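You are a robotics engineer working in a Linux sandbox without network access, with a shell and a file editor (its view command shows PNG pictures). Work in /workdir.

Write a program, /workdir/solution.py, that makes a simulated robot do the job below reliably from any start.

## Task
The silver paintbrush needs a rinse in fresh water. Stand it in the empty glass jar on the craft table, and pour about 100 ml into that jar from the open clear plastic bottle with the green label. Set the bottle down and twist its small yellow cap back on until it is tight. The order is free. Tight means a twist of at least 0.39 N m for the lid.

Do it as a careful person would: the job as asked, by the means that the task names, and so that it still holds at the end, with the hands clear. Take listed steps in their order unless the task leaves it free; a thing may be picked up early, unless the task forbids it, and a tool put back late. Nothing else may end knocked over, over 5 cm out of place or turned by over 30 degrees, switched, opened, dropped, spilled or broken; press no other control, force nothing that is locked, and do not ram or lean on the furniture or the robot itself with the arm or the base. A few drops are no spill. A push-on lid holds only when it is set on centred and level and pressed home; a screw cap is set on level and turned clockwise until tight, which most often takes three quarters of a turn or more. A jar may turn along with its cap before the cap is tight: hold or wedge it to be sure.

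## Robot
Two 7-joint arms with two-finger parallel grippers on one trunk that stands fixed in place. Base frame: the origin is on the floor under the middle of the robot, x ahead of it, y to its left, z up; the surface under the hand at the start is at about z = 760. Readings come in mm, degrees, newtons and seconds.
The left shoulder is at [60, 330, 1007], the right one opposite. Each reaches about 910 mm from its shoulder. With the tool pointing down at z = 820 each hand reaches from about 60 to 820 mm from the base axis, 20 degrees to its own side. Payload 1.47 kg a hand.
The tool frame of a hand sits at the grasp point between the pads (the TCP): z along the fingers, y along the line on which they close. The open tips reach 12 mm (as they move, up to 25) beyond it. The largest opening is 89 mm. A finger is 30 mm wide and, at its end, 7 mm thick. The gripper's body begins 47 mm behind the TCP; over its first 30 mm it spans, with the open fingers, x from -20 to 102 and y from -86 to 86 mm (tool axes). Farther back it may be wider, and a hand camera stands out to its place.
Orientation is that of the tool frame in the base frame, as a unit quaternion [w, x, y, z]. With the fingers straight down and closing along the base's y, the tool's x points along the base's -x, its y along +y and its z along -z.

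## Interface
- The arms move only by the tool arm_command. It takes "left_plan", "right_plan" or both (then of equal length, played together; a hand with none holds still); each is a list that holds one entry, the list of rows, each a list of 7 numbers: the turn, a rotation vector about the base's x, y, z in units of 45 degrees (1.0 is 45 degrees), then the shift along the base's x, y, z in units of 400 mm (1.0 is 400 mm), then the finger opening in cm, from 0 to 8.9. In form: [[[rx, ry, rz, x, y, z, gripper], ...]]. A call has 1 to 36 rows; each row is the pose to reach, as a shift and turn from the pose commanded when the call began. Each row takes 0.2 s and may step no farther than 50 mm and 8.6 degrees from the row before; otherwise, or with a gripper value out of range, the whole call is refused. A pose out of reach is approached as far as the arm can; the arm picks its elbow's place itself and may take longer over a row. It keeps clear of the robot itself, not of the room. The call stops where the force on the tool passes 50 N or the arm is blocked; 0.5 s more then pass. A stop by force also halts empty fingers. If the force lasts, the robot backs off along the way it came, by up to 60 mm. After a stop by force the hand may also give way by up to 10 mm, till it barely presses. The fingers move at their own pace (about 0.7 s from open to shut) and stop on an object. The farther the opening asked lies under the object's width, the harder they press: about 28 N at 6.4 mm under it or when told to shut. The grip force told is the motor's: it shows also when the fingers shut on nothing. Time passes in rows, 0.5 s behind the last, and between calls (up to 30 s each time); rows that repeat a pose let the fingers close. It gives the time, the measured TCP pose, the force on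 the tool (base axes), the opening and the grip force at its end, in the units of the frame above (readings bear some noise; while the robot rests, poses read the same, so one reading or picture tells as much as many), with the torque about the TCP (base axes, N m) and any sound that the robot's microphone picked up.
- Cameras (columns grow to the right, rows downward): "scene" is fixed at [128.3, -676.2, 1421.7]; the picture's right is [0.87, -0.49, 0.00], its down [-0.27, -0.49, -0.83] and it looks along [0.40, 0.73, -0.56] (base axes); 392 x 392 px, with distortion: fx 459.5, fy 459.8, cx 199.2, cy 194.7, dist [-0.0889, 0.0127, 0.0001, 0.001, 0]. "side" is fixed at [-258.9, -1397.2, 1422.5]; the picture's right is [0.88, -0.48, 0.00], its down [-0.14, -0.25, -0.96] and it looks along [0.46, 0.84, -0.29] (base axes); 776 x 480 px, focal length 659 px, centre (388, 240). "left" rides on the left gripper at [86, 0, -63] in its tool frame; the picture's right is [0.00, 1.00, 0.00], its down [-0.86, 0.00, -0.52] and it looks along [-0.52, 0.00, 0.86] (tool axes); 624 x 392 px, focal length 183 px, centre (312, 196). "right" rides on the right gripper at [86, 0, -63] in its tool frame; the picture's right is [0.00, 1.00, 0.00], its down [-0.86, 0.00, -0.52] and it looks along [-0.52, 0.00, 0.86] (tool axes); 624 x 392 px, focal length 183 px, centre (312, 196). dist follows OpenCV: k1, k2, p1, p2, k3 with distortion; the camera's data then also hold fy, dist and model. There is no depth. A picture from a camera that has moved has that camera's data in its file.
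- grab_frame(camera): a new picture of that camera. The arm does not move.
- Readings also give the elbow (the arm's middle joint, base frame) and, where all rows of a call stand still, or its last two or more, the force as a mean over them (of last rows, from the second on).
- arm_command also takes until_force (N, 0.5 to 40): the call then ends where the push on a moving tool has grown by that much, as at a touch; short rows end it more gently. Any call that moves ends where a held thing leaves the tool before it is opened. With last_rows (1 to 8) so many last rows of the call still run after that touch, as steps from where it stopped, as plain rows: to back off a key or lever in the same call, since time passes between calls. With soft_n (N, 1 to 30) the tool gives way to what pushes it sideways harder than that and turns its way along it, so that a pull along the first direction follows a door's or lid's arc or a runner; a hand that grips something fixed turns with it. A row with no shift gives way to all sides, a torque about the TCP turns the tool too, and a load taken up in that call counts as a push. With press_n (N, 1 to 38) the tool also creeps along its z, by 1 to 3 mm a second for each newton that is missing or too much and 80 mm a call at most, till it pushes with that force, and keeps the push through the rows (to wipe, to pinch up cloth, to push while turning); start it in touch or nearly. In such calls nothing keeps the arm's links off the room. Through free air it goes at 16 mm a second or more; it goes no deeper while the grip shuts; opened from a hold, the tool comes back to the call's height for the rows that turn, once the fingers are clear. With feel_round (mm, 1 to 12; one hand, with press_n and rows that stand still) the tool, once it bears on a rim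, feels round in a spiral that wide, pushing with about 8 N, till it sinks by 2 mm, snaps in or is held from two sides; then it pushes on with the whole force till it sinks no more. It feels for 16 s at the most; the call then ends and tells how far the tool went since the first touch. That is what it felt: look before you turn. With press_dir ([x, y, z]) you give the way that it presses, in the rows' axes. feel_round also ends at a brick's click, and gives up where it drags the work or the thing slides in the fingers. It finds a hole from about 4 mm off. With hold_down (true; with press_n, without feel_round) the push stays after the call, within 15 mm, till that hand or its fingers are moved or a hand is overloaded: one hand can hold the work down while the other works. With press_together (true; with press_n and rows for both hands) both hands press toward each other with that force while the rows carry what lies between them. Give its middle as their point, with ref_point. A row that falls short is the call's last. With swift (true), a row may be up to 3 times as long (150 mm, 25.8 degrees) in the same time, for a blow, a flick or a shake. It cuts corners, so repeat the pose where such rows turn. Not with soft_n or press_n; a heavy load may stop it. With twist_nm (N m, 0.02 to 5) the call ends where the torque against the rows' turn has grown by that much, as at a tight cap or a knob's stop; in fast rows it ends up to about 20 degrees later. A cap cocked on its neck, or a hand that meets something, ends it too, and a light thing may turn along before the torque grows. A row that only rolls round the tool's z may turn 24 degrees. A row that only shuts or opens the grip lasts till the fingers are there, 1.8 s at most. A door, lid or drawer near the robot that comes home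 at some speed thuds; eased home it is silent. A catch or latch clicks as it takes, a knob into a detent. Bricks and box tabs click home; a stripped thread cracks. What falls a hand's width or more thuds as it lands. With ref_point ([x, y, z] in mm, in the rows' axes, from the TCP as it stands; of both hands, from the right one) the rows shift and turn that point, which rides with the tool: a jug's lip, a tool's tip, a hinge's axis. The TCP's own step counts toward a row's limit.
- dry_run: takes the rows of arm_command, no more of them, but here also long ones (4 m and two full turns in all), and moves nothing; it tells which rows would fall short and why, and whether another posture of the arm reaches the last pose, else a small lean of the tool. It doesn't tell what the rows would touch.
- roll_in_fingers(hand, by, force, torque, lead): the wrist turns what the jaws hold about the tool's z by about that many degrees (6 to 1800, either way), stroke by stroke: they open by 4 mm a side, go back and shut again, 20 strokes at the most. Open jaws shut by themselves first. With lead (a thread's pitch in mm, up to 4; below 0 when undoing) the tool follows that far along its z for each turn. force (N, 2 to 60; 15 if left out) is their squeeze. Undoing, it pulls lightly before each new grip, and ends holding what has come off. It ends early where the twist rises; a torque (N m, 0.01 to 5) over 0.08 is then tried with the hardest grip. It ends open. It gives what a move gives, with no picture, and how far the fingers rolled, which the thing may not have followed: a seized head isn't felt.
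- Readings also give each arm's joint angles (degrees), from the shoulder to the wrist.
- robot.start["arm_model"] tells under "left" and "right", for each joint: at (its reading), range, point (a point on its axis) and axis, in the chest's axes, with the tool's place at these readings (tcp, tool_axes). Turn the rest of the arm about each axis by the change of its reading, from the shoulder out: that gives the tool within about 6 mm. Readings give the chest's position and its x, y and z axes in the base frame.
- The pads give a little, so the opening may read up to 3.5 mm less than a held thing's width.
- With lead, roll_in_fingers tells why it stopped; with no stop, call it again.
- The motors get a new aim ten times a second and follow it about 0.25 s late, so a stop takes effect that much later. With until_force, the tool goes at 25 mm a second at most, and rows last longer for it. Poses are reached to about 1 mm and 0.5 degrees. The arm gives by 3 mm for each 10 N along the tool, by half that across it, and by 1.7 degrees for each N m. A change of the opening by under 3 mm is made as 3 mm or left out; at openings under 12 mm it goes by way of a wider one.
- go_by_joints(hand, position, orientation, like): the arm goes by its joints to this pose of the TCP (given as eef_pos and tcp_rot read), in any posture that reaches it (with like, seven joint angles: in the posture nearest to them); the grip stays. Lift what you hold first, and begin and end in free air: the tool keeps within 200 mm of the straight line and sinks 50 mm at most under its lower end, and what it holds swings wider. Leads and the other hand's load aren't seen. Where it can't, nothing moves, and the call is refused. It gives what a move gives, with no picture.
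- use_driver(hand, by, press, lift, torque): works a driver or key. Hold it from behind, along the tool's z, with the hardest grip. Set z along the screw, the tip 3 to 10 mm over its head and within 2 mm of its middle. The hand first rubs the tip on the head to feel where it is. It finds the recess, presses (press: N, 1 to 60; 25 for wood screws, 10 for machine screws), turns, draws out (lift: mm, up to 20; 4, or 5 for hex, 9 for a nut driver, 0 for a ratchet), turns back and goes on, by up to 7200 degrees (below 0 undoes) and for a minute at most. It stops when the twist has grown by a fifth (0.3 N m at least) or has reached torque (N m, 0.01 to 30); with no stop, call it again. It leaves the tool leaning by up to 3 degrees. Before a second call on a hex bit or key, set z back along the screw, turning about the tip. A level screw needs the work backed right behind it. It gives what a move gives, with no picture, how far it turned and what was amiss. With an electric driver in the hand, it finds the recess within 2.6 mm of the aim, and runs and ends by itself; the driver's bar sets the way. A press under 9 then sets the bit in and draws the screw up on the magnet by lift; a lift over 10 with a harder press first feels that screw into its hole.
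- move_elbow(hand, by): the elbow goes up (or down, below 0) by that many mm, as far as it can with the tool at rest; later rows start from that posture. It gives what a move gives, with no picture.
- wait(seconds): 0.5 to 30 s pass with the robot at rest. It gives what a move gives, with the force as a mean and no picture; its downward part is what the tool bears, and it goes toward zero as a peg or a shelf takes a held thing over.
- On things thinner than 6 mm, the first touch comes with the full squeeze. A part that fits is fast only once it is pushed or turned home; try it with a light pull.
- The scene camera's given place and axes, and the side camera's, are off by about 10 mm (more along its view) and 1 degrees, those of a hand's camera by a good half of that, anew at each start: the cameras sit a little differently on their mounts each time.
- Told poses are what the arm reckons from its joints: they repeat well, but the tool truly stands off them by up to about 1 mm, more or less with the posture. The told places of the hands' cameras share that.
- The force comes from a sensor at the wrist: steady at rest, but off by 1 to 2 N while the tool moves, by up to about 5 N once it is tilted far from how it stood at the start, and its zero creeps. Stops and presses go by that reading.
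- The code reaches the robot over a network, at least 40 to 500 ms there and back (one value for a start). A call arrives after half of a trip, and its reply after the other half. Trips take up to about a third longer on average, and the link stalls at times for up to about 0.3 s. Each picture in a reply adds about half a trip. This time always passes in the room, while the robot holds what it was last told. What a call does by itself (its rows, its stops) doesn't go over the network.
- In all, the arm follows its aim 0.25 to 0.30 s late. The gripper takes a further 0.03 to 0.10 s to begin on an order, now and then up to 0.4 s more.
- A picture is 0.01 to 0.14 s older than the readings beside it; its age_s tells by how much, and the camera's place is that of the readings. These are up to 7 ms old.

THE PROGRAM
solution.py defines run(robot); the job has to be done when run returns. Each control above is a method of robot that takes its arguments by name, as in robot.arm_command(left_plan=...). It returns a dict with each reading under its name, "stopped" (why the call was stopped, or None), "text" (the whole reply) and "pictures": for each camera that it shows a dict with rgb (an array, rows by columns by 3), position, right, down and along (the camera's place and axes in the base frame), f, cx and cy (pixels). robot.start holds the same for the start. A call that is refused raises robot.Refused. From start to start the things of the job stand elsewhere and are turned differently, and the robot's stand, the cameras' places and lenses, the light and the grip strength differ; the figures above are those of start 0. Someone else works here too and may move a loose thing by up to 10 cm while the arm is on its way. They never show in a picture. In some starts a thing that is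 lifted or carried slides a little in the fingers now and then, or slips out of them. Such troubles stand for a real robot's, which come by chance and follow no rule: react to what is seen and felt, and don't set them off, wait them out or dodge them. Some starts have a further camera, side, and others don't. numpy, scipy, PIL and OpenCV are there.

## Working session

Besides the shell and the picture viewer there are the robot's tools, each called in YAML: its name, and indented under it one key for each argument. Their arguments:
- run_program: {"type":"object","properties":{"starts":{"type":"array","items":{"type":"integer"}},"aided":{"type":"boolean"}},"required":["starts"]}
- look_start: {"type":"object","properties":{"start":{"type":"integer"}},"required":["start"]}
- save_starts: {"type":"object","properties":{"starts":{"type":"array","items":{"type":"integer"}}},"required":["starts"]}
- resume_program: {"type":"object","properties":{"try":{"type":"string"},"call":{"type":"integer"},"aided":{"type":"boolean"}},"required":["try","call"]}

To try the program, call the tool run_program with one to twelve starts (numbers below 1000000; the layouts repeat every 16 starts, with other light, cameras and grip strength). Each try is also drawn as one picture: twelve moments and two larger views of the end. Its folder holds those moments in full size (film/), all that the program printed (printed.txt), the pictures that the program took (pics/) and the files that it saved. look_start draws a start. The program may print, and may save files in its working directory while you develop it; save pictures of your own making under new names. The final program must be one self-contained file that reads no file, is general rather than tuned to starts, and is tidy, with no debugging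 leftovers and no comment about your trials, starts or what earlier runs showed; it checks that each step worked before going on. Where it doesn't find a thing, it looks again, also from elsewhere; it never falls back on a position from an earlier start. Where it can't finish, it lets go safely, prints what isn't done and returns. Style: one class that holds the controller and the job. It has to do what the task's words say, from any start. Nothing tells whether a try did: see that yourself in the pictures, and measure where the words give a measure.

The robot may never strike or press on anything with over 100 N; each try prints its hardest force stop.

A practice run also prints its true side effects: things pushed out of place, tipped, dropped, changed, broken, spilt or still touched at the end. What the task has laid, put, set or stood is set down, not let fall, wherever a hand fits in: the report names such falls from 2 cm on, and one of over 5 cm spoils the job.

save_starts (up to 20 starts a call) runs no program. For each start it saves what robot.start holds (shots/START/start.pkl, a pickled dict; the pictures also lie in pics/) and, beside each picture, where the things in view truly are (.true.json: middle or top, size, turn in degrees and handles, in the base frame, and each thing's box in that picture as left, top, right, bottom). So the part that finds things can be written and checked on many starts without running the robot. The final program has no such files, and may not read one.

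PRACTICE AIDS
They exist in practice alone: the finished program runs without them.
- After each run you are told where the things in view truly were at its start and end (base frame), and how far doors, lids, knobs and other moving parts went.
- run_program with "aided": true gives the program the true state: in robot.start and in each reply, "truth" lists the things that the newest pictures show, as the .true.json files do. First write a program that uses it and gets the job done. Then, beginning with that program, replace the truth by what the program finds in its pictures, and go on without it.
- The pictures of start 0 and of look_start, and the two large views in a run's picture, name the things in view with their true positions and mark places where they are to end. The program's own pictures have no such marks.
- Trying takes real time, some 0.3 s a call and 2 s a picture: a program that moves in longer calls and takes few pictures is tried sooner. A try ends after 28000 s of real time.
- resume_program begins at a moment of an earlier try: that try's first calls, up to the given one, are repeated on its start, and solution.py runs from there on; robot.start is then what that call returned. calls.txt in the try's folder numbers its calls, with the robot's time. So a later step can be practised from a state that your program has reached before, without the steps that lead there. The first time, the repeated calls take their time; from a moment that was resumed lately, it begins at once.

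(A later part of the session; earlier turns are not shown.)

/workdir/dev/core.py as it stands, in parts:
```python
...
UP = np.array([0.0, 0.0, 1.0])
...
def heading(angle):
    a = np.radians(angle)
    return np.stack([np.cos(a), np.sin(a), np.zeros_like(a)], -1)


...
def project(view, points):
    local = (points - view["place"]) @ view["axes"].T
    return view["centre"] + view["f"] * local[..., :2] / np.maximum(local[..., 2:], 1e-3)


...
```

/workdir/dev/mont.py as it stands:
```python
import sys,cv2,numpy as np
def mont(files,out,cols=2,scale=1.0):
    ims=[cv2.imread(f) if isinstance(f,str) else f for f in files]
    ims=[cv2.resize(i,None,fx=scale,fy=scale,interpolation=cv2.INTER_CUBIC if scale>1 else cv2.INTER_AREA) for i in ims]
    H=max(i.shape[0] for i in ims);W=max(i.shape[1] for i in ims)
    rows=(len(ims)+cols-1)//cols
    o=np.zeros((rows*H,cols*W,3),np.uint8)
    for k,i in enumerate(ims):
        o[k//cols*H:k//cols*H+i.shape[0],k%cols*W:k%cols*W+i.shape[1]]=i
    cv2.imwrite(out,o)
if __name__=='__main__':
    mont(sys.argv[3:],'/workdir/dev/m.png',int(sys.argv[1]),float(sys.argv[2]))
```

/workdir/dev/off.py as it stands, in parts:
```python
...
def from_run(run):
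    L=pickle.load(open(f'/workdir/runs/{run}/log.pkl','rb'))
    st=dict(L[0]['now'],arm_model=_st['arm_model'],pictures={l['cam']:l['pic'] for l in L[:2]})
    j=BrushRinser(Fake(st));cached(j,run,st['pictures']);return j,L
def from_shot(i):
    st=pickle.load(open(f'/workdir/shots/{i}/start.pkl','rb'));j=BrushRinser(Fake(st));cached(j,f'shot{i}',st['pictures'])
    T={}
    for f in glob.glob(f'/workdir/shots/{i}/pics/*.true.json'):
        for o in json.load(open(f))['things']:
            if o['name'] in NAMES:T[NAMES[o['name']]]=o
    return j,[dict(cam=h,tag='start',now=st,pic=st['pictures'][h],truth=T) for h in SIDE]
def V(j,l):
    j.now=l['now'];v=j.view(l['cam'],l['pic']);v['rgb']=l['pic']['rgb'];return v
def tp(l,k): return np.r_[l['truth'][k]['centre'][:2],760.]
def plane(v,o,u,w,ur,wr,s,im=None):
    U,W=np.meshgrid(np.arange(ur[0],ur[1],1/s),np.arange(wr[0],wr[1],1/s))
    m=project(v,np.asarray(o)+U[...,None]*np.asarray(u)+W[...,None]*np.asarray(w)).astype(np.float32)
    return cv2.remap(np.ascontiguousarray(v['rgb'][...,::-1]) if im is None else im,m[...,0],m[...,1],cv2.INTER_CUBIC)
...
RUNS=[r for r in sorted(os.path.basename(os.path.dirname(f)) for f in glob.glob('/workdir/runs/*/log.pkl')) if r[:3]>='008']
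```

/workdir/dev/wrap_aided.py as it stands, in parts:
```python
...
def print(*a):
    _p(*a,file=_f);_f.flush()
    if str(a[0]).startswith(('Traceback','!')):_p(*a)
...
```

```bash
cd /workdir/dev; cat cam.py see.py job.py
```

```text
    # ---------------------------------------------------------------- cameras

    def calibrate(self, hand, picture):
        """Find how a hand's camera sits on its mount, from the outline of the open fingers."""
        grey = picture["rgb"].mean(2)
        starts, ends = FINGER_EDGES[:, :1], FINGER_EDGES[:, 1:]
        points = (starts + np.linspace(0, 1, 8)[:, None] * (ends - starts)).reshape(-1, 3)
        ways = np.repeat((ends - starts)[:, 0], 8, 0)
        points, ways = np.r_[points, points * [1, -1, 1]], np.r_[ways, ways * [-1, 1, -1]]

        def pixels(shift, spin, spots=points):
            view = {"place": MOUNT, "axes": Rotation.from_rotvec(spin, degrees=True).as_matrix() @ MOUNT_AXES,
                    "f": picture["f"], "centre": np.array([picture["cx"], picture["cy"]]) - 0.5}
            return project(view, spots - shift)

        error = np.zeros(6)
        normals = unit(pixels(0, error[3:], points + 0.01 * ways) - pixels(0, error[3:])) @ [[0, -1], [1, 0]]
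        steps = np.arange(-21, 22, 1.5)
        shifts = np.array(list(product(steps[3:-3], steps[3:-3], steps))) @ MOUNT_AXES
        spots, shades = pixels(shifts[:, None], error[3:]), np.log(gaussian_filter(grey, 1) + 10)
        contrast = sample(shades, spots + 3 * normals) - sample(shades, spots - 3 * normals)
        error[:3] = shifts[np.clip(contrast, -0.6, 0.6).mean(1).argmax()]

        for reach in (5, 2.5, 2.5):
            spots = pixels(error[:3], error[3:])
            offsets, rises = strongest_rise(gaussian_filter(grey, 0.7), spots, normals, reach)
            edges = spots + offsets[:, None] * normals
            seen = (rises > 8) & (spots[:, 1] < len(grey) - 4)

            def misses(guess):
                miss = np.sum((pixels(guess[:3], guess[3:]) - edges) * normals, 1) * seen / 0.5
                return np.r_[np.sign(miss) * np.sqrt(np.log1p(miss ** 2)), guess / [5, 5, 7, 0.4, 0.4, 0.4]]

            error = least_squares(misses, error).x
        self.mount_error[hand] = error

    def view(self, hand, picture):
        """A picture's brightness and colours, with the true place and axes of its camera."""
        told = np.array([picture["right"], picture["down"], picture["along"]])
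        error = self.mount_error[hand]
        logs = np.log(picture["rgb"].astype(np.float32) + 8)
        light = logs.mean(2)
        colour = logs - light[..., None]
        greyish = (np.abs(colour).max(2) < 0.15) & (light > 4.2) & (light < 5.45)
        if greyish.mean() > 0.01:
            colour -= np.median(colour[greyish], 0)
        green = gaussian_filter(colour[..., 1] - colour[..., 0], 0.7)
        yellow = gaussian_filter(colour[..., 1] - colour[..., 2], 0.6)
        golden = np.interp(-green / np.maximum(yellow, 0.1), [0.03, 0.1, 0.4, 0.6], [0, 1, 1, 0])
        return {"place": picture["position"] + self.camera_shift[hand] + told.T @ MOUNT_AXES @ error[:3],
                "axes": Rotation.from_rotvec(error[3:], degrees=True).as_matrix() @ told,
                "f": picture["f"], "centre": np.array([picture["cx"], picture["cy"]]) - 0.5,
                "light": light, "green": green, "yellow": yellow,
                "gold": golden * np.clip((yellow - 0.1) / 0.6, 0, 1)}

    # ---------------------------------------------------------------- finding things

    @staticmethod
    def read(view, layer, points):
        """A layer of the view at points in the room; not a number outside the picture."""
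        uv = project(view, points)
        return map_coordinates(view[layer], [uv[..., 1], uv[..., 0]], order=1, cval=np.nan)

    @staticmethod
    def outline(view, places, radius, low, high):
        """Points round the silhouettes of upright cylinders."""
        toward = view["place"] - places
        facing = np.degrees(np.arctan2(toward[:, 1:2], toward[:, :1]))
        seen = np.degrees(np.arccos(np.minimum(radius / np.hypot(toward[:, :1], toward[:, 1:2]), 1)))
        arc, side = np.linspace(-0.9, 0.9, 10), np.linspace(0.2, 0.8, 3)
        angles = facing + np.hstack([seen * arc, 180 + (180 - seen) * arc, seen * np.repeat([1, -1], 3)])
        heights = low + (high - low) * np.r_[0 * arc, 0 * arc + 1, side, side]
        return places[:, None] + radius * heading(angles) + heights[:, None] * UP

    def edge(self, view, layer, places, radius, low, high, margin):
        """A layer just inside and just outside the silhouettes of upright cylinders."""
        return [self.read(view, layer, self.outline(view, places, radius + m, low - m, high + m))
                for m in (-margin, margin)]

    def match_jar(self, view, places, margin):
        inside, outside = self.edge(view, "green", places, 41.5, 2, JAR_HEIGHT, margin)
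        pale = np.interp(inside, [0.16, 0.25], [1, 0]) * np.interp(outside, [-0.15, -0.06], [0.4, 1])
        return np.nan_to_num(np.clip((inside - outside) / 0.07, -1, 1) * pale).mean(1)

    def match_cap(self, view, places, margin, low=0, high=CAP_HEIGHT):
        inside, outside = self.edge(view, "gold", places, CAP_RADIUS, low, high, margin)
        core = self.read(view, "gold", self.outline(view, places, CAP_RADIUS / 2, low + 3, high - 3))
        return np.nan_to_num(inside - outside).mean(1) * np.nan_to_num(core).mean(1)

    def match_bottle(self, view, places, margin):
        circle = heading(np.arange(0, 360, 18))
        collar, round_it, within = (self.read(view, "yellow", places[:, None] + radius * circle + 199.5 * UP)
                                    for radius in (15, 19 + margin, 5))
        rise = np.minimum(collar - round_it, collar - within)
        return np.nan_to_num(np.clip(rise / 0.15, -1, 1)).mean(1)

    def best_place(self, match, views, middle, reach, coarse):
        """The place on the table where a thing fits the views best, and how well it fits."""
        for step in (coarse, coarse / 3, 0.4):
            xs, ys = (np.arange(-half, half + 0.01, step) for half in np.broadcast_to(reach, 2))
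            places = middle + np.stack(np.meshgrid(xs, ys, 0), -1).reshape(-1, 3)
            fits = []
            for view in views:
                margin = max(0.7 * step, 1.2 * np.linalg.norm(middle - view["place"]) / view["f"])
                fits.append(np.concatenate([match(view, part, min(margin, 6))
                                            for part in np.array_split(places, len(places) // 5000 + 1)]))
            best = np.sum(fits, 0).argmax()
            middle, reach = places[best], 1.4 * step
        return middle, np.array(fits)[:, best]

    # ---------------------------------------------------------------- the job

    def plans_for(self, make_plans):
        """Plan; if nothing is clear, get the empty hands out of the way and plan again."""
        plans = make_plans()
        if not plans:
            self.park_empty_hands()
            plans = make_plans()
        return plans

    def take(self, name, make_plans, opening, widths):
        """Try once to grip a thing, looking again on the way; return the plan, or None."""
        plan = self.enter(self.plans_for(make_plans))
        hand = plan["hand"]
        if self.look_again(hand, name) > 8:
            return None
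        self.grip(hand, opening)
        way = [self.aim[hand]] + plan["approach"]()[1:-1]
        self.go(hand, way[1:], step=35)
        if self.look_again(hand, name) < 8:
            hold = plan["approach"]()[-1]
            self.move(hand, [hold], step=5, until_force=6)
            if np.linalg.norm(self.aim[hand][0] - hold[0]) < 5 and widths[0] < self.grip(hand, 0) < widths[1]:
                return dict(plan, back=way[::-1])
            self.grip(hand, opening)
        self.go(hand, way[::-1], step=25)
        return None

    def let_go_of_bottle(self, hand):
        self.grip(hand, OPEN)
        back = -85 * unit(self.aim[hand][1][:, 2] * [1, 1, 0])
        self.go(hand, [self.shifted(hand, back + 45 * UP)], step=20)
        self.go(hand, [self.shifted(hand, 205 * UP)])

    def set_bottle_down(self, hand, hold):
        self.move(hand, [(hold[0] - 10 * UP, hold[1])], step=4, until_force=4)
        self.let_go_of_bottle(hand)
        self.look_again(hand, "bottle")

    def dose(self, hand, pose_at):
        """Tip the bottle step by step while the other hand's camera watches the level."""
        tilt, readings = 56.0, []
        self.go(hand, [pose_at(tilt)], step=15, swing=3)
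        while tilt < 100:
            self.poured = self.water_in_jar(self.look(OTHER[hand], f"level {tilt}"))
            readings.append((self.now["t"], self.poured))
            since, before = readings[-3:][0]
            rate = max(self.poured - before, 0) / max(self.now["t"] - since, 1)
            print("DOSE", tilt, self.now["t"], round(self.poured), round(rate, 1), self.now[hand + "_wrist_force"][2])
            if self.poured + 1.2 * rate > DOSE:
                break
            if self.poured < 10:
                tilt += 3 if tilt < 72 else 1.5
                self.go(hand, [pose_at(tilt)] * 7)
            else:
                tilt += 0.7 if rate < 4 else 0
                self.go(hand, [pose_at(tilt)] * 2)
        self.go(hand, [pose_at(tilt - 10), pose_at(56)], step=15, swing=5)
        for _ in range(2):
            print("AFTER", self.water_in_jar(self.look(OTHER[hand], "level after")))
            self.call("wait", seconds=1.5)

    def pour(self):
        for _ in range(10):
            plan = self.take("bottle", self.pour_plans, OPEN, (55, 65))
            if not plan:
                continue
            hand, hold = plan["hand"], self.aim[plan["hand"]]
            watcher, pose_at = OTHER[hand], partial(self.pour_pose, plan["angle"])
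            raised = self.shifted(hand, 140 * UP)
            self.move(hand, [raised], step=20)
            if self.bottle_sits_well(hand) and self.look_again(watcher, "jar") < 15:
                self.go(hand, [pose_at(0)], step=25, swing=5)
                above, post = self.enter(self.watch_plans(plan))["way"]
                self.go(watcher, [post], step=30)
                if self.bottle_sits_well(hand) and self.look_again(watcher, "jar") < 15:
                    way = [pose_at(tilt) for tilt in (0, 12, 25, 37, 45)]
                    self.go(hand, way, step=25, swing=5)
                    if self.bottle_sits_well(hand):
                        self.dose(hand, pose_at)
                    self.go(hand, way[::-1], step=25, swing=5)
                self.go(watcher, [above])
                self.park(watcher)
                self.go(hand, [raised], step=25, swing=5)
            self.set_bottle_down(hand, hold)
            if self.poured:
                return
        raise RuntimeError("the bottle could not be brought to the jar")

    def cap_is_held(self, hand):
        """Tell whether the cap is still in the fingers; if it isn't, find where it fell."""
        if self.width(hand) > 27:
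            return True
        self.grip(hand, OPEN)
        self.go(hand, [self.shifted(hand, max(0, TABLE + 290 - self.aim[hand][0][2]) * UP)])
        self.call("wait", seconds=3)
        self.search("cap")
        return False

    def carry_cap(self, goal, hands):
        """Pick the cap up and hold it with its underside at the goal; return the plan, or None."""
        plan = self.take("cap", partial(self.cap_plans, goal, hands), 50, (28, 35))
        if plan:
            self.look(plan["hand"], "cap gripped")
            self.move(plan["hand"], plan["way"][3:], step=45)
        return plan if plan and self.cap_is_held(plan["hand"]) else None

    def make_room_for_cap(self):
        """Move the cap to where a hand has room to tip it over."""
        here, costs = self.at["cap"], []
        spots = [np.array([x, y, TABLE]) for x in (300, 360, 420) for y in range(-240, 301, 60)]
        for spot in spots:
            self.at["cap"] = spot
            plans = self.flip_plans(range(0, 360, 15), False)
            costs.append(min([plan["cost"] for plan in plans], default=99) + np.linalg.norm(spot - here) / 100)
        self.at["cap"] = here
        spot = spots[np.argmin(costs)]
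        in_the_way = any(np.linalg.norm(np.cross(self.at[name] - here, unit(spot - here))) < 110
                         and 0 < (self.at[name] - here) @ (spot - here) for name in SOLIDS)
        plan = self.carry_cap(spot + (240 if in_the_way else 30) * UP, SIDE)
        if plan:
            hand = plan["hand"]
            way = self.from_above(*self.cap_grip(spot - 12 * UP, plan["angle"], plan["lean"]), 290)
            self.move(hand, way[1:2])
            self.move(hand, way[2:], step=3, until_force=3)
            self.grip(hand, 50)
            self.go(hand, way[1::-1], step=30)
            self.at["cap"] = spot
            self.look_again(hand, "cap")

    def tip_cap(self):
        """Give the cap a quarter turn toward lying with its closed side up."""
        upright = self.cap_lie == "on edge"
        angles = [self.cap_axis] if upright else range(0, 360, 15)
        if upright and not self.flip_plans(angles, upright):
            angles = [self.cap_axis + 180]
        if not upright and min([plan["cost"] for plan in self.flip_plans(angles, upright)], default=99) > 4:
            self.park_empty_hands()
            if min([plan["cost"] for plan in self.flip_plans(angles, upright)], default=99) > 4:
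                return self.make_room_for_cap()
        plan = self.take("cap", partial(self.flip_plans, angles, upright), 50, (28, 35))
        if not plan:
            return
        hand, angle = plan["hand"], plan["angle"]
        for upright in (upright, True)[upright:]:
            poses = self.quarter_turn(angle, upright)
            self.move(hand, poses[1:-1], step=15, swing=6)
            self.move(hand, poses[-1:], step=2, swing=2, until_force=3)
            held = self.width(hand) > 27
            self.grip(hand, 50)
            self.look(hand, "tipped")
            if upright or not held:
                break
            self.go(hand, [self.shifted(hand, 35 * UP)], step=10)
            near, hold = self.flip_way(angle, True)[1:]
            self.go(hand, [(near[0] + 10 * UP, near[1])], step=15, swing=6)
            self.look(hand, "on edge")
            self.move(hand, [near, hold], step=4, until_force=4)
            if not 28 < self.grip(hand, 0) < 35:
                self.grip(hand, 50)
                break
        self.go(hand, self.from_above(*self.aim[hand], 270)[1::-1], step=25)
        self.search("cap")

    def seat_cap(self, plan):
        """Lower the held cap onto the neck and let go of it."""
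        hand, angle, lean = plan["hand"], plan["angle"], plan["lean"]
        self.look_again(hand, "bottle")
        self.move(hand, [self.over_neck(angle, lean, 8)], step=10)
        if not self.cap_is_held(hand):
            return False
        self.look(hand, "over neck")
        self.move(hand, [self.over_neck(angle, lean, -20)], step=1.5, until_force=3)
        print("SEAT", self.pose(hand)[0] - self.over_neck(angle, lean, 0)[0])
        self.grip(hand, 50)
        self.look(hand, "seated")
        way = self.from_above(*self.aim[hand], 340)
        self.go(hand, way[1:2], step=20)
        self.look(hand, "seated above")
        self.go(hand, way[:1])
        return True

    def put_cap_on(self):
        for _ in range(16):
            if self.cap_lie != "top up":
                self.tip_cap()
                continue
            plan = self.carry_cap(self.at["bottle"] + (LIP_HEIGHT + 25) * UP)
            if plan and self.seat_cap(plan):
                return
        raise RuntimeError("the cap could not be set on the bottle")

    def tighten(self):
        for _ in range(5):
            hands = [hand for hand in SIDE if self.twist_plans(OTHER[hand])]
            plan = self.take("bottle", partial(self.hold_plans, hands), OPEN, (55, 65))
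            if plan:
                break
        holder = plan["hand"]
        hand = OTHER[holder]
        plan = self.enter(self.twist_plans(hand))
        self.look_again(hand, "bottle")
        self.grip(hand, 50)
        self.go(hand, plan["approach"]()[1:2], step=25)
        self.look_again(hand, "bottle")
        self.move(hand, plan["approach"]()[2:], step=5, until_force=4)
        self.look(hand, "round cap")
        reply = self.call("roll_in_fingers", hand=hand, by=720, force=20, torque=0.5, lead=3)
        self.aim[hand] = self.pose(hand)
        self.opening[hand] = self.width(hand)
        self.grip(hand, 50)
        self.look(hand, "tight")
        self.go(hand, [self.shifted(hand, 100 * UP)], step=25)
        self.look(hand, "tight above")
        self.grip(hand, OPEN)
        self.park(hand)
        self.let_go_of_bottle(holder)

    def stand_brush(self):
        for _ in range(8):
            plan = self.take("brush", lambda: self.brush_plans("right") + self.brush_plans("left"), 30, (3, 14))
            if not plan:
                continue
            hand = plan["hand"]
            stand_way = partial(self.stand_way, *self.brush_in(self.aim[hand]), plan["angle"])
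            self.look(hand, "brush gripped")
            self.move(hand, plan["back"], step=30)
            self.look(hand, "brush lifted")
            if self.width(hand) > 3:
                self.go(hand, stand_way()[:1], step=40)
                self.look_again(hand, "jar")
                self.go(hand, stand_way()[1:2], step=25)
                self.look(hand, "brush over jar")
                self.move(hand, stand_way()[2:4], step=4, swing=2, until_force=3)
                self.look(hand, "brush in jar")
                self.grip(hand, 30)
                self.go(hand, stand_way()[4:], step=15)
                self.look(hand, "brush stands")
                return
        raise RuntimeError("the brush could not be stood in the jar")

    def park_empty_hands(self):
        for hand in SIDE:
            if self.opening[hand] > 0:
                self.park(hand)
                self.grip(hand, OPEN)

    def run(self):
        self.survey()
        for step in (self.pour, self.put_cap_on, self.tighten, self.stand_brush):
            step()
            self.park_empty_hands()
```

```bash
cd /workdir/dev; cat wrap_aided.py wrap_tol.py off.py ev1.py ev2.py sv.py
```

```text
import pickle, traceback, time
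_f=open('out.txt','w');_p=print
def print(*a):
    _p(*a,file=_f);_f.flush()
    if str(a[0]).startswith(('Traceback','!')):_p(*a)
np.set_printoptions(precision=1,suppress=True,linewidth=200)
NAMES={'rinsing jar':'jar','water bottle':'bottle','lid':'cap','round paintbrush':'brush'}
class Dev(BrushRinser):
    def __init__(s,robot):
        super().__init__(robot);s.log=[];s.T={};s.note(robot.start,'start');s.n=0
        for c in SIDE: s.calibrate(c,robot.start['pictures'][c]);s.keep(c,robot.start['pictures'][c],'start',robot.start)
    def keep(s,c,pic,tag,r):
        s.log.append(dict(cam=c,tag=tag,now={k:v for k,v in s.now.items() if k not in('pictures','text','arm_model','truth')},pic=dict(pic),truth=dict(s.T),seen=r.get('truth')))
    def note(s,r,tag):
        for o in r.get('truth') or []:
            if o['name'] in NAMES:
                k=NAMES[o['name']];p=s.T.get(k)
                if p is None or np.abs(np.subtract(p['centre'],o['centre'])).max()>1.5 or abs(p.get('tilt',0)-o.get('tilt',0))>1.5:
                    print('      T',k,o['centre'],'yaw',o.get('yaw'),'tilt',o.get('tilt'))
                s.T[k]=o
    def call(s,control,**a):
        try:r=super().call(control,**a)
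        except s.robot.Refused as e:
            print('REFUSED',control,e);raise
        s.n+=1
        hs=[h for h in SIDE if h+'_plan' in a or a.get('hand')==h]
        if control=='dry_run':print(s.n,control,r['text'][:150])
        elif hs:
            h=hs[0];print(s.n,control[:3],h[0],r['t'],r[h+'_eef_pos'],'F',r[h+'_wrist_force'],'w',r[h+'_gripper_width'],(r['stopped'] or '')[:90],
                [x for x in r['text'].split('\n') if not x.startswith(('left','right','t:','chest','stopped in','truth'))] or '', (np.array(r[h+'_joint angles']),np.array(a['like'])) if control=='go_by_joints' else '')
        s.note(r,control);return r
    def look(s,hand,tag):
        r=s.call('grab_frame',camera=hand);s.keep(hand,r['pictures'][hand],tag,r);print('   LOOK',len(s.log)-1,hand,tag);return s.view(hand,r['pictures'][hand])
    def truth(s,k):
        o=s.T[k]
        if k!='brush':return np.r_[o['centre'][:2],760.]
        t=np.arcsin(np.clip((o['foot_top_z'][1]-o['foot_top_z'][0]-5)/213,0,1)) if o['centre'][2]>770 else 0;d=heading(o['yaw'])*np.cos(t)+UP*np.sin(t)
        return (np.array(o['centre'])-106.5*d,d)
    def survey(s):
        for k in NAMES.values():s.at[k]=s.truth(k)
        s.lie()
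        for h in SIDE:s.park(h)
        for h in SIDE:s.look(h,'park')
    def look_again(s,hand,k):
        s.look(hand,'again '+k)
        old=s.at[k];s.at[k]=s.truth(k)
        d=np.linalg.norm(np.subtract(old,s.at[k]))
        if k=='cap' and s.lie():d=99
        if d>3:print('MOVED',k,d)
        return d
    def water_in_jar(s,v):
        z=np.arange(7,55,0.25)[:,None,None]*UP;c=s.at['jar'];d=v['place']-c;a=np.degrees(np.arctan2(d[1],d[0]))
        g=gaussian_filter(v['light'],0.8);near=c+39.5*heading(a+np.arange(-55,56,3.))+z;far=near-2*(near-c)*[1,1,0]
        f=lambda P:sample(g,project(v,P))
        sc=np.clip(f(near-1.5*UP)-f(near+1.2*UP),-.1,.1).mean(1)+0.5*np.clip(f(far+2*UP)-f(far-0.3*UP),-.1,.1).mean(1)
        print('   level',z[sc.argmax(),0,2],sc.max())
        return 5.03*(z[sc.argmax(),0,2]-5) if sc.max()>0.04 else 0.
    def lie(s):
        old=getattr(s,'cap_lie',None);t=s.T['cap']['tilt'];s.cap_lie='top up' if t<40 else 'top down' if t>140 else 'on edge';s.cap_axis=0
        return old!=s.cap_lie
    def search(s,k):
        for h in SIDE:s.look(h,'search '+k)
        s.at[k]=s.truth(k);s.lie()
    def bottle_sits_well(s,h):
        s.look(h,'bottle in hand');s.look(OTHER[h],'bottle in other hand');p,R=s.pose(h);d=R.T@(np.array(s.T['bottle']['centre'])-p);print('INHAND',d)
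        return d[0]>24-15
def run(robot):
    j=Dev(robot)
    try:j.run()
    except Exception:print(traceback.format_exc())
    pickle.dump(j.log,open('log.pkl','wb'))

class Tol(Dev):
    fake=False
    def lie(s):
        old=getattr(s,'cap_lie',None);t=s.T['cap']['tilt']
        if s.fake:t=180-t
        s.cap_lie='top up' if t<40 else 'top down' if t>140 else 'on edge';s.cap_axis=0
        return old!=s.cap_lie
    def tr(s,tag):
        c=s.T['cap'];b=s.T['bottle'];print('RES',tag,np.subtract(c['centre'],b['centre']),'tilt',c['tilt'],'bottle',b['centre'],b['tilt'])
    def run(s):
        s.survey()
        even=s.at['bottle'][0]<300
        for s.fake in (True,False):
            s.lie()
            for k in range(4):
                if s.cap_lie=='top up':break
                s.tip_cap();s.tr('flip')
        s.park_empty_hands()
        if s.cap_lie!='top up':return
        hold=s.take('bottle',s.hold_plans,OPEN,(55,65));H=hold['hand'];s.at['bottle']=s.truth('bottle')
        plan=s.carry_cap(s.at['bottle']+253*UP,[OTHER[H]]);h,a,ln=plan['hand'],plan['angle'],plan['lean'];print('RES',a,ln)
        s.look(h,'again bottle')
        for off in ((0,0),(2,0),(-3,0),(0,3),(4,2),(1,1)):
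            s.at['bottle']=s.truth('bottle')+off[0]*heading(a)+off[1]*heading(a+90)
            s.move(h,[s.over_neck(a,ln,3)],step=10);s.tr(('before',off))
            r=s.call('arm_command',**{h+'_plan':[s.rows(h,[s.aim[h]]*3,s.aim[h])]},press_n=9,feel_round=6,press_dir=[0,0,-1])
            s.aim[h]=s.pose(h);s.at['bottle']=s.truth('bottle')
            print('RES SEAT',off,s.pose(h)[0]-s.over_neck(a,ln,0)[0],s.now[h+'_wrist_force'],r['t'],r['stopped'],{k:v for k,v in r.items() if not k.startswith(('left','right','chest','t','pic','stopped'))});s.tr('touch')
            s.grip(h,50);s.call('wait',seconds=1);s.look(h,'seated');s.tr('open')
            if off==(1,1) or s.T['cap']['centre'][2]<900:break
            s.at['bottle']=s.truth('cap');s.move(h,[s.over_neck(a,ln,s.T['cap']['centre'][2]-6.5-973)],step=3);s.grip(h,0)
            s.move(h,[s.shifted(h,20*UP)],step=5);s.tr('retaken')
        s.go(h,s.from_above(*s.aim[h],340)[1::-1],step=20)
        s.twist=np.array([2.,1,0]) if even else np.array([-2.,3,0])
        plan=s.enter(s.twist_plans(h));s.go(h,plan['way'][1:2],step=25);s.look(h,'again bottle');s.move(h,plan['way'][2:],step=5,until_force=4)
        r=s.call("roll_in_fingers", hand=h, by=720, force=20, torque=0.5, lead=3);s.tr('tight');print('RES',r['text'][-900:])
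    def twist_way(s,angle):
        return [(p+getattr(s,'twist',0),t) for p,t in super().twist_way(angle)]
def run(robot):
    j=Tol(robot)
    try:j.run()
    except Exception:print(traceback.format_exc())
    pickle.dump(j.log,open('log.pkl','wb'))
import pickle,glob,json,os,numpy as np,cv2,time
from mont import mont
src=''.join(open(f'/workdir/dev/{n}.py').read() for n in ('core','cam','see') if os.path.exists(f'/workdir/dev/{n}.py'))
exec(compile(src,'src','exec'))
np.set_printoptions(precision=2,suppress=True,linewidth=200)
NAMES={'rinsing jar':'jar','water bottle':'bottle','lid':'cap','round paintbrush':'brush'}
_st=pickle.load(open('/workdir/shots/0/start.pkl','rb'))
class Fake:
    def __init__(s,start): s.start=start
def cached(j,key,pics):
    f='/workdir/dev/cal/'+key+'.npy';os.makedirs('/workdir/dev/cal',exist_ok=True)
    if os.path.exists(f): j.mount_error=dict(zip(SIDE,np.load(f)))
    else:
        for h in SIDE:j.calibrate(h,pics[h])
        np.save(f,[j.mount_error[h] for h in SIDE])
def from_run(run):
    L=pickle.load(open(f'/workdir/runs/{run}/log.pkl','rb'))
    st=dict(L[0]['now'],arm_model=_st['arm_model'],pictures={l['cam']:l['pic'] for l in L[:2]})
    j=BrushRinser(Fake(st));cached(j,run,st['pictures']);return j,L
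def from_shot(i):
    st=pickle.load(open(f'/workdir/shots/{i}/start.pkl','rb'));j=BrushRinser(Fake(st));cached(j,f'shot{i}',st['pictures'])
    T={}
    for f in glob.glob(f'/workdir/shots/{i}/pics/*.true.json'):
        for o in json.load(open(f))['things']:
            if o['name'] in NAMES:T[NAMES[o['name']]]=o
    return j,[dict(cam=h,tag='start',now=st,pic=st['pictures'][h],truth=T) for h in SIDE]
def V(j,l):
    j.now=l['now'];v=j.view(l['cam'],l['pic']);v['rgb']=l['pic']['rgb'];return v
def tp(l,k): return np.r_[l['truth'][k]['centre'][:2],760.]
def plane(v,o,u,w,ur,wr,s,im=None):
    U,W=np.meshgrid(np.arange(ur[0],ur[1],1/s),np.arange(wr[0],wr[1],1/s))
    m=project(v,np.asarray(o)+U[...,None]*np.asarray(u)+W[...,None]*np.asarray(w)).astype(np.float32)
    return cv2.remap(np.ascontiguousarray(v['rgb'][...,::-1]) if im is None else im,m[...,0],m[...,1],cv2.INTER_CUBIC)
def ring(c,r,z,n=72): return c+r*heading(np.arange(n)*360/n)+z*UP
def crop(v,pts,size=300,draw=(),pad=1.25,im=None):
    u=project(v,pts).reshape(-1,2);c=(u.min(0)+u.max(0))/2;h=max(np.ptp(u,axis=0).max()/2*pad,10);s=size/2/h
    M=np.array([[s,0,size/2-s*c[0]],[0,s,size/2-s*c[1]]])
    o=cv2.warpAffine(np.ascontiguousarray(v['rgb'][...,::-1]) if im is None else im,M,(size,size),flags=cv2.INTER_CUBIC)
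    for d in draw:
        for p in project(v,d).reshape(-1,2)@M[:,:2].T+M[:,2]:
            if np.abs(p).max()<5000:cv2.circle(o,(int(p[0]*16),int(p[1]*16)),12,(0,0,255),-1,16,4)
    return o
RUNS=[r for r in sorted(os.path.basename(os.path.dirname(f)) for f in glob.glob('/workdir/runs/*/log.pkl')) if r[:3]>='008']
from off import *
import sys
name=sys.argv[1];step={'jar':8,'cap':6,'bottle':3}[name]
for i in range(36):
    j,L=from_shot(i);vs=[V(j,l) for l in L];m=getattr(j,'match_'+name);t=time.time()
    p,f=j.best_place(m,vs,np.array([450.,0,760]),(280,600),step);c=tp(L[0],name);t=time.time()-t
    def m2(v,P,mg):return m(v,P,mg)*(np.linalg.norm(P-c,axis=1)>40)
    q,g=j.best_place(m2,vs,np.array([450.,0,760]),(280,600),step)
    print(i,(p-c)[:2],f,'  false',q[:2].round(),g,round(t,1),'!!!' if np.linalg.norm(p-c)>6 else '')
from off import *
import sys,collections
name=sys.argv[1];step={'jar':8,'cap':6,'bottle':3}[name];S=collections.defaultdict(list);rng=np.random.default_rng(0);bad=[]
for run in RUNS:
    if run[:3]<'008':continue
    j,L=from_run(run)
    for i,l in enumerate(L):
        if l['tag'] not in('again '+name,'park','search '+name) and not(name=='jar' and l['tag'] in('level 56.0','level after','brush over jar','brush in jar')):continue
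        o=l['truth'][name];z=o['centre'][2]
        if abs(z-{'jar':810,'cap':766,'bottle':866}[name])>2:continue
        v=V(j,l);c=tp(l,name);m=getattr(j,'match_'+name);kind=''
        if name=='bottle' and l['truth']['cap']['centre'][2]>960 and np.linalg.norm(tp(l,'cap')-c)<5 and l['truth']['cap']['centre'][2]<976:
            m=partial(j.match_cap,low=197,high=l['truth']['cap']['centre'][2]+6.5-760);kind='capped'
        if name=='bottle' and l['now'][l['cam']+'_gripper_width']<35:kind='cap in hand'
        if name=='cap' and o['tilt']>90:kind='flipped'
        p,f=j.best_place(m,[v],c+np.r_[rng.uniform(-20,20,2),0],125,step)
        q,g=j.best_place(lambda v,P,mg:m(v,P,mg)*(np.linalg.norm(P-c,axis=1)>35),[v],c,125,step)
        d=v['place']-c;e=p-c;a=unit(d*[1,1,0]);key=(l['tag'],kind,int(d[2]//100))
        S[key].append([e@a,e@np.cross(UP,a),f[0],g[0]])
        if (np.linalg.norm(e)>4 or f[0]<g[0]+.15) and l['tag']!='park':bad.append((run,i,key,e[:2].round(1),f.round(2),g.round(2)))
for k in sorted(S):
    A=np.array(S[k]);ok=np.hypot(A[:,0],A[:,1])<8;B=A[ok]
    print(k,len(A),'ok',ok.sum(),*(('mean',B[:,:2].mean(0),'sd',B[:,:2].std(0),'fit',np.percentile(B[:,2],[0,10,50]),'false max',A[:,3].max().round(2)) if len(B) else ()))
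for b in bad[:25]:print('  ',*b)
from off import *
import sys
# sv.py cols scale run:idx[:name:layer] ...
ims=[];sc=float(sys.argv[2])
for a in sys.argv[3:]:
    run,i,*r=a.split(':');j,L=from_run(run);l=L[int(i)];v=V(j,l)
    if r:
        n=r[0];c=tp(l,n);R,H={'cap':(16,13),'jar':(42,100),'bottle':(32,213),'neck':(16,222)}[n] if n!='neck' else (16,222)
        lo=0
        if n=='cap':lo=l['truth']['cap']['centre'][2]-766.5
        if len(r)>2:R,lo,H=16,197,22
        P=j.outline(v,c[None],R,lo,lo+H)[0]
        ims.append(crop(v,P,int(260*sc),[P],1.8))
        if len(r)>1:
            g={'gold':v['gold'],'yellow':v['yellow']*.7+.2,'green':v['green']*2.5+.4,'light':(v['light']-3.5)/2}[r[1]]
            ims.append(crop(v,P,int(260*sc),[],1.8,cv2.cvtColor(np.clip(g*255,0,255).astype(np.uint8),8)))
    else:
        im=cv2.resize(np.ascontiguousarray(v['rgb'][...,::-1]),None,fx=sc,fy=sc,interpolation=cv2.INTER_AREA);cv2.putText(im,f"{a} {l['tag']}",(4,14),0,0.5,(0,0,255),1);ims.append(im)
mont(ims,'m.png',int(sys.argv[1]),1)
```

```bash
cd /workdir/dev; python -c "
from off import *
j,L=from_run('012_start0')
for i,l in enumerate(L):print(i,l['cam'][0],l['tag'],end=' | ')
print(RUNS)
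"; python sv.py 2 1 012_start0:0 012_start0:1 012_start0:2 012_start0:3 012_start0:62 012_start0:63
```

```text
0 l start | 1 r start | 2 l park | 3 r park | 4 r again bottle | 5 r again bottle | 6 r bottle in hand | 7 l bottle in other hand | 8 l again jar | 9 r bottle in hand | 10 l bottle in other hand | 11 l again jar | 12 r bottle in hand | 13 l bottle in other hand | 14 l level 56.0 | 15 l level 59.0 | 16 l level 62.0 | 17 l level 65.0 | 18 l level 68.0 | 19 l level 71.0 | 20 l level 74.0 | 21 l level 75.5 | 22 l level 77.0 | 23 l level 78.5 | 24 l level 80.0 | 25 l level 81.5 | 26 l level 83.0 | 27 l level 84.5 | 28 l level 86.0 | 29 l level 87.5 | 30 l level 89.0 | 31 l level 90.5 | 32 l level 91.2 | 33 l level 91.2 | 34 l level 91.9 | 35 l level 91.9 | 36 l level 91.9 | 37 l level 91.9 | 38 l level 92.60000000000001 | 39 l level 92.60000000000001 | 40 l level 92.60000000000001 | 41 l level 93.30000000000001 | 42 l level 94.00000000000001 | 43 l level 94.00000000000001 | 44 l level 94.00000000000001 | 45 l level after | 46 l level after | 47 r again bottle | 48 r again cap | 49 r again cap | 50 r cap gripped | 51 r again bottle | 52 r over neck | 53 r seated | 54 r seated above | 55 l again bottle | 56 l again bottle | 57 r again bottle | 58 r again bottle | 59 r round cap | 60 r tight | 61 r tight above | 62 r again brush | 63 r again brush | 64 r brush gripped | 65 r brush lifted | 66 r again jar | 67 r brush over jar | 68 r brush in jar | 69 r brush stands | ['008_start0', '008_start1', '008_start2', '008_start3', '008_start4', '008_start5', '008_start6', '008_start7', '009_start0', '009_start1', '009_start10', '009_start11', '009_start12', '009_start13', '009_start14', '009_start15', '009_start16', '009_start17', '009_start8', '009_start9', '010_start17', '010_start2',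 '010_start3', '011_start0', '011_start1', '011_start12', '011_start17', '011_start5', '011_start7', '012_start0', '012_start12', '012_start5', '012_start9', '013_start4', '013_start5', '014_start4', '014_start5']
```

View /workdir/dev/m.png

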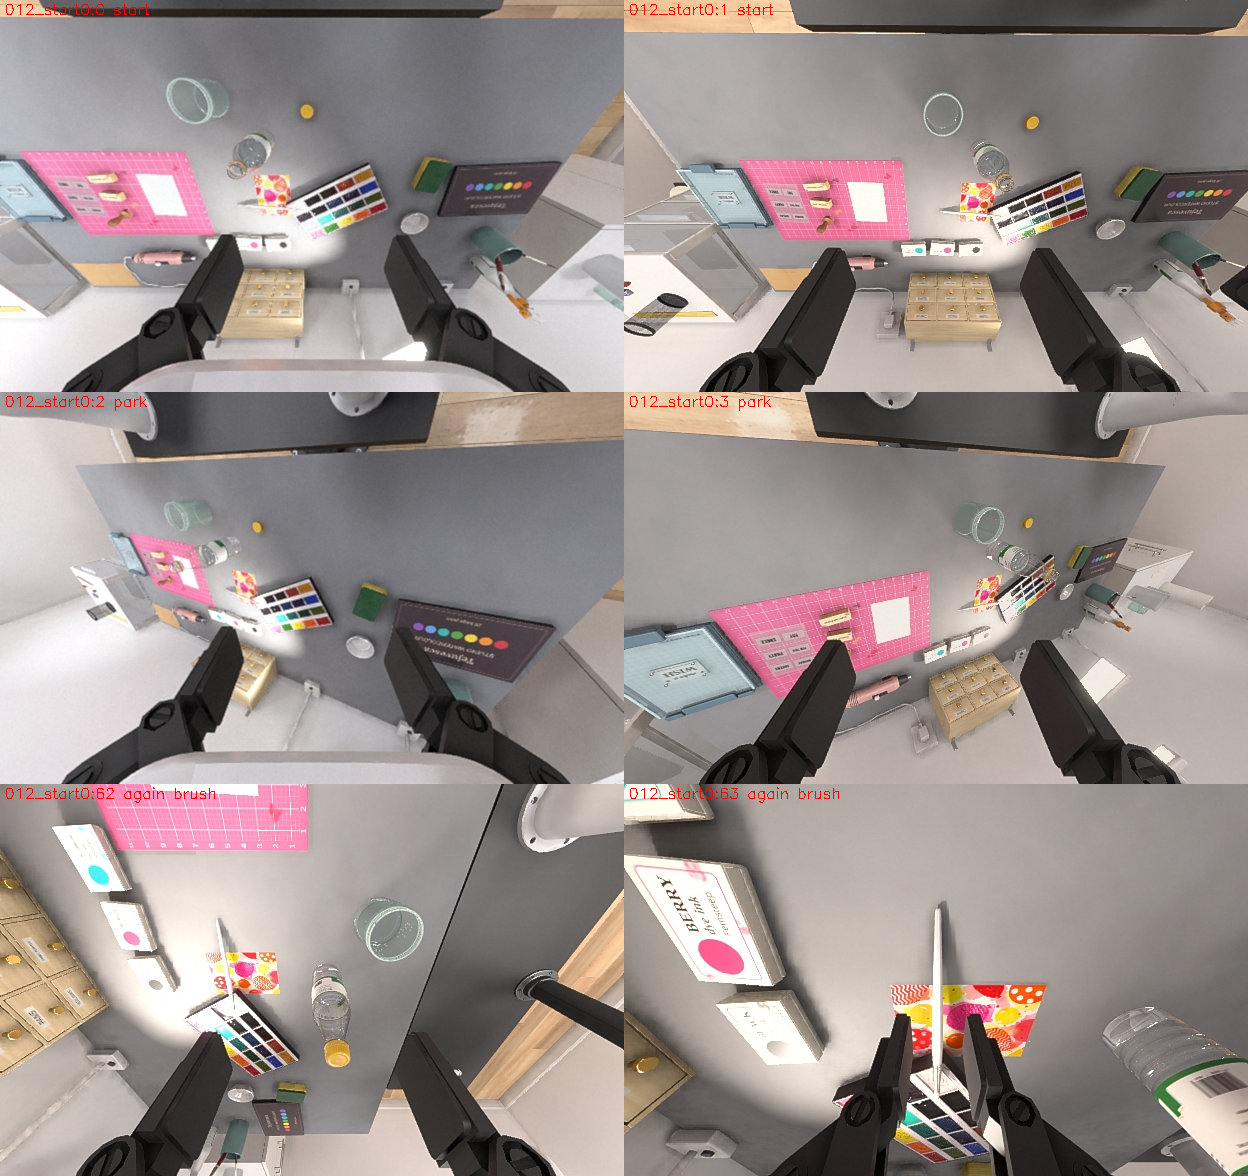

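```bash
cd /workdir/dev; cat > br.py <<'EOF'
from off import *
import sys
def btruth(o):
    t=np.arcsin(np.clip((o['foot_top_z'][1]-o['foot_top_z'][0]-5)/213,0,1)) if o['centre'][2]>770 else 0;d=heading(o['yaw'])*np.cos(t)+UP*np.sin(t)
    return (np.array(o['centre'])-106.5*d,d)
if __name__=='__main__':
    ims=[]
    for i in range(0,36,2):
        j,L=from_shot(i)
        o=L[0]['truth']['brush'];e,d=btruth(o);print(i,o['centre'],o['yaw'],o['foot_top_z'],e)
        for l in L:
            v=V(j,l)
            ims.append(plane(v,e,d,np.array([1.,0,0]),(-40,230),(-45,45),1.1))
    mont(ims,'m.png',4,1)
EOF
python br.py
```

```text
0 [626.0, -52.0, 777.0] 90.0 [756.0, 798.0] [ 626.   -156.88  758.5 ]
2 [626.0, -2.0, 777.0] 90.0 [756.0, 798.0] [ 626.   -106.88  758.5 ]
4 [676.0, -52.0, 777.0] 90.0 [756.0, 798.0] [ 676.   -156.88  758.5 ]
6 [626.0, -51.0, 777.0] 90.0 [756.0, 798.0] [ 626.   -155.88  758.5 ]
8 [626.0, 48.0, 777.0] 90.0 [756.0, 798.0] [626.   -56.88 758.5 ]
10 [626.0, 49.0, 777.0] 90.0 [756.0, 798.0] [626.   -55.88 758.5 ]
12 [676.0, 48.0, 777.0] 90.0 [756.0, 798.0] [676.   -56.88 758.5 ]
14 [626.0, -52.0, 777.0] 90.0 [756.0, 798.0] [ 626.   -156.88  758.5 ]
16 [626.0, -52.0, 777.0] 90.0 [756.0, 798.0] [ 626.   -156.88  758.5 ]
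18 [626.0, -2.0, 777.0] 90.0 [756.0, 798.0] [ 626.   -106.88  758.5 ]
20 [676.0, -51.0, 777.0] 90.0 [756.0, 798.0] [ 676.   -155.88  758.5 ]
22 [626.0, -51.0, 777.0] 90.0 [756.0, 798.0] [ 626.   -155.88  758.5 ]
24 [626.0, 49.0, 777.0] 90.0 [756.0, 798.0] [626.   -55.88 758.5 ]
26 [626.0, 48.0, 777.0] 90.0 [756.0, 798.0] [626.   -56.88 758.5 ]
28 [676.0, 48.0, 777.0] 90.0 [756.0, 798.0] [676.   -56.88 758.5 ]
30 [626.0, -52.0, 777.0] 90.0 [756.0, 798.0] [ 626.   -156.88  758.5 ]
32 [626.0, -52.0, 777.0] 90.0 [756.0, 798.0] [ 626.   -156.88  758.5 ]
34 [626.0, -2.0, 777.0] 90.0 [756.0, 798.0] [ 626.   -106.88  758.5 ]
```

View /workdir/dev/m.png

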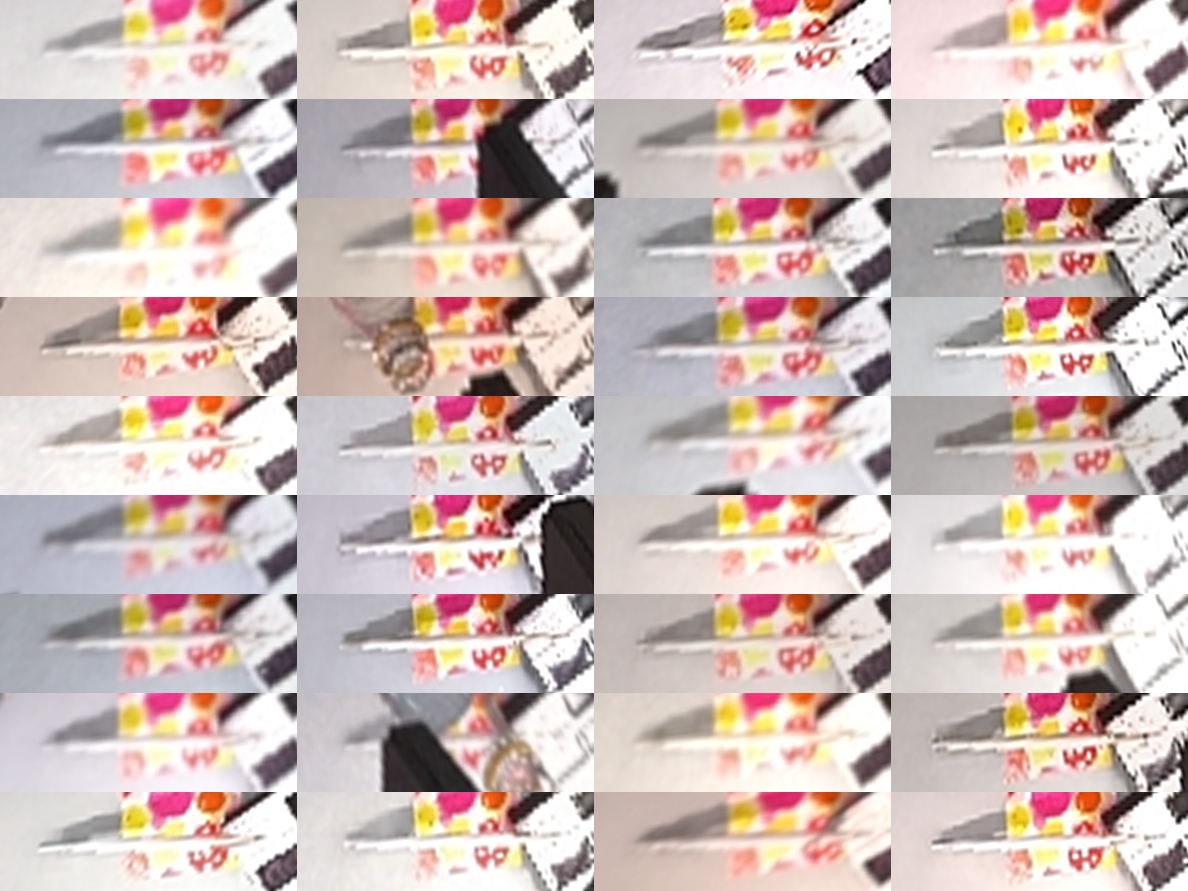

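```bash
cd /workdir/dev; cat > br2.py <<'EOF'
from br import *
ims=[]
for run in RUNS:
    j,L=from_run(run)
    for i,l in enumerate(L):
        if l['tag']=='again brush':
            o=l['truth']['brush'];e,d=btruth(o);v=V(j,l)
            im=plane(v,e,d,np.array([1.,0,0]),(-40,230),(-40,40),1.1);cv2.putText(im,f"{run[:3]}_{run[9:]}:{i} {(v['place']-e).round().astype(int)}",(2,10),0,0.35,(255,0,0),1);ims.append(im)
print(len(ims))
mont(ims[:48],'m.png',4,1)
EOF
python br2.py
```

```text
116
```

View /workdir/dev/m.png

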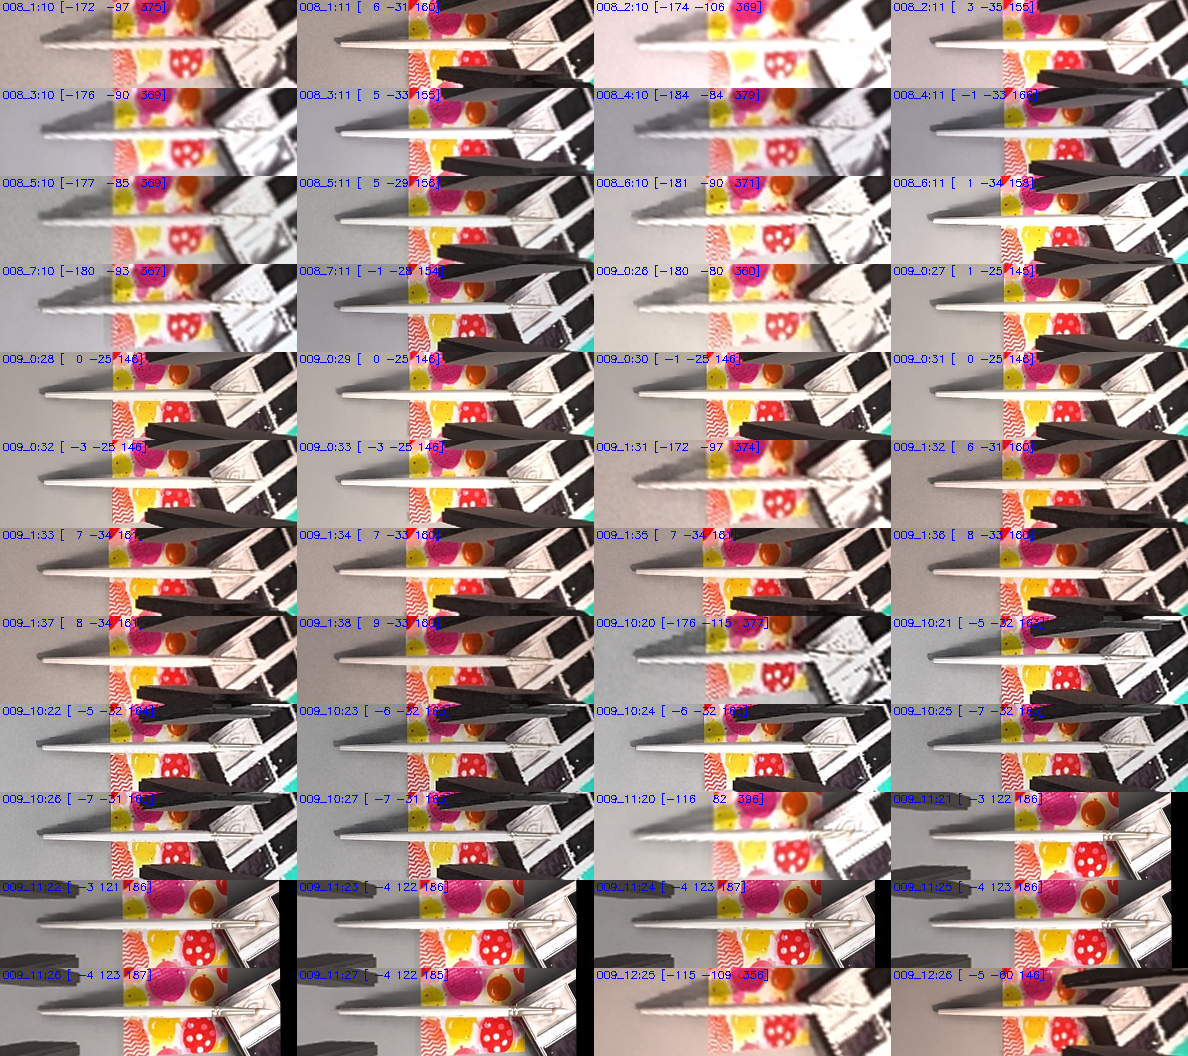

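```bash
cd /workdir/dev; cat > lab.py <<'EOF'
from off import *
ims=[]
sel=[('012_start0',[0,3,4,5,56]),('012_start5',[1,2,4,5]),('012_start9',[0,4,5]),('012_start12',[1,4,5]),('011_start7',[0,4,5])]
for run,idx in sel:
    j,L=from_run(run)
    for i in idx:
        l=L[i];v=V(j,l);c=tp(l,'bottle');d=v['place']-c;a=np.degrees(np.arctan2(d[1],d[0]))
        A,Z=np.meshgrid(a+np.arange(-90,90,1.),np.arange(135,30,-0.6))
        m=project(v,c+32.3*heading(A)+Z[...,None]*UP).astype(np.float32)
        im=cv2.remap(np.ascontiguousarray(v['rgb'][...,::-1]),m[...,0],m[...,1],cv2.INTER_CUBIC)
        for z in (58,109):cv2.line(im,(0,int((135-z)/.6)),(8,int((135-z)/.6)),(0,0,255))
        cv2.putText(im,f"{i} {np.hypot(*d[:2]):.0f} {d[2]:.0f}",(2,10),0,0.35,(255,0,0),1);ims.append(im)
mont(ims,'m.png',6,1)
EOF
python lab.py
```

```text
(no output)
```

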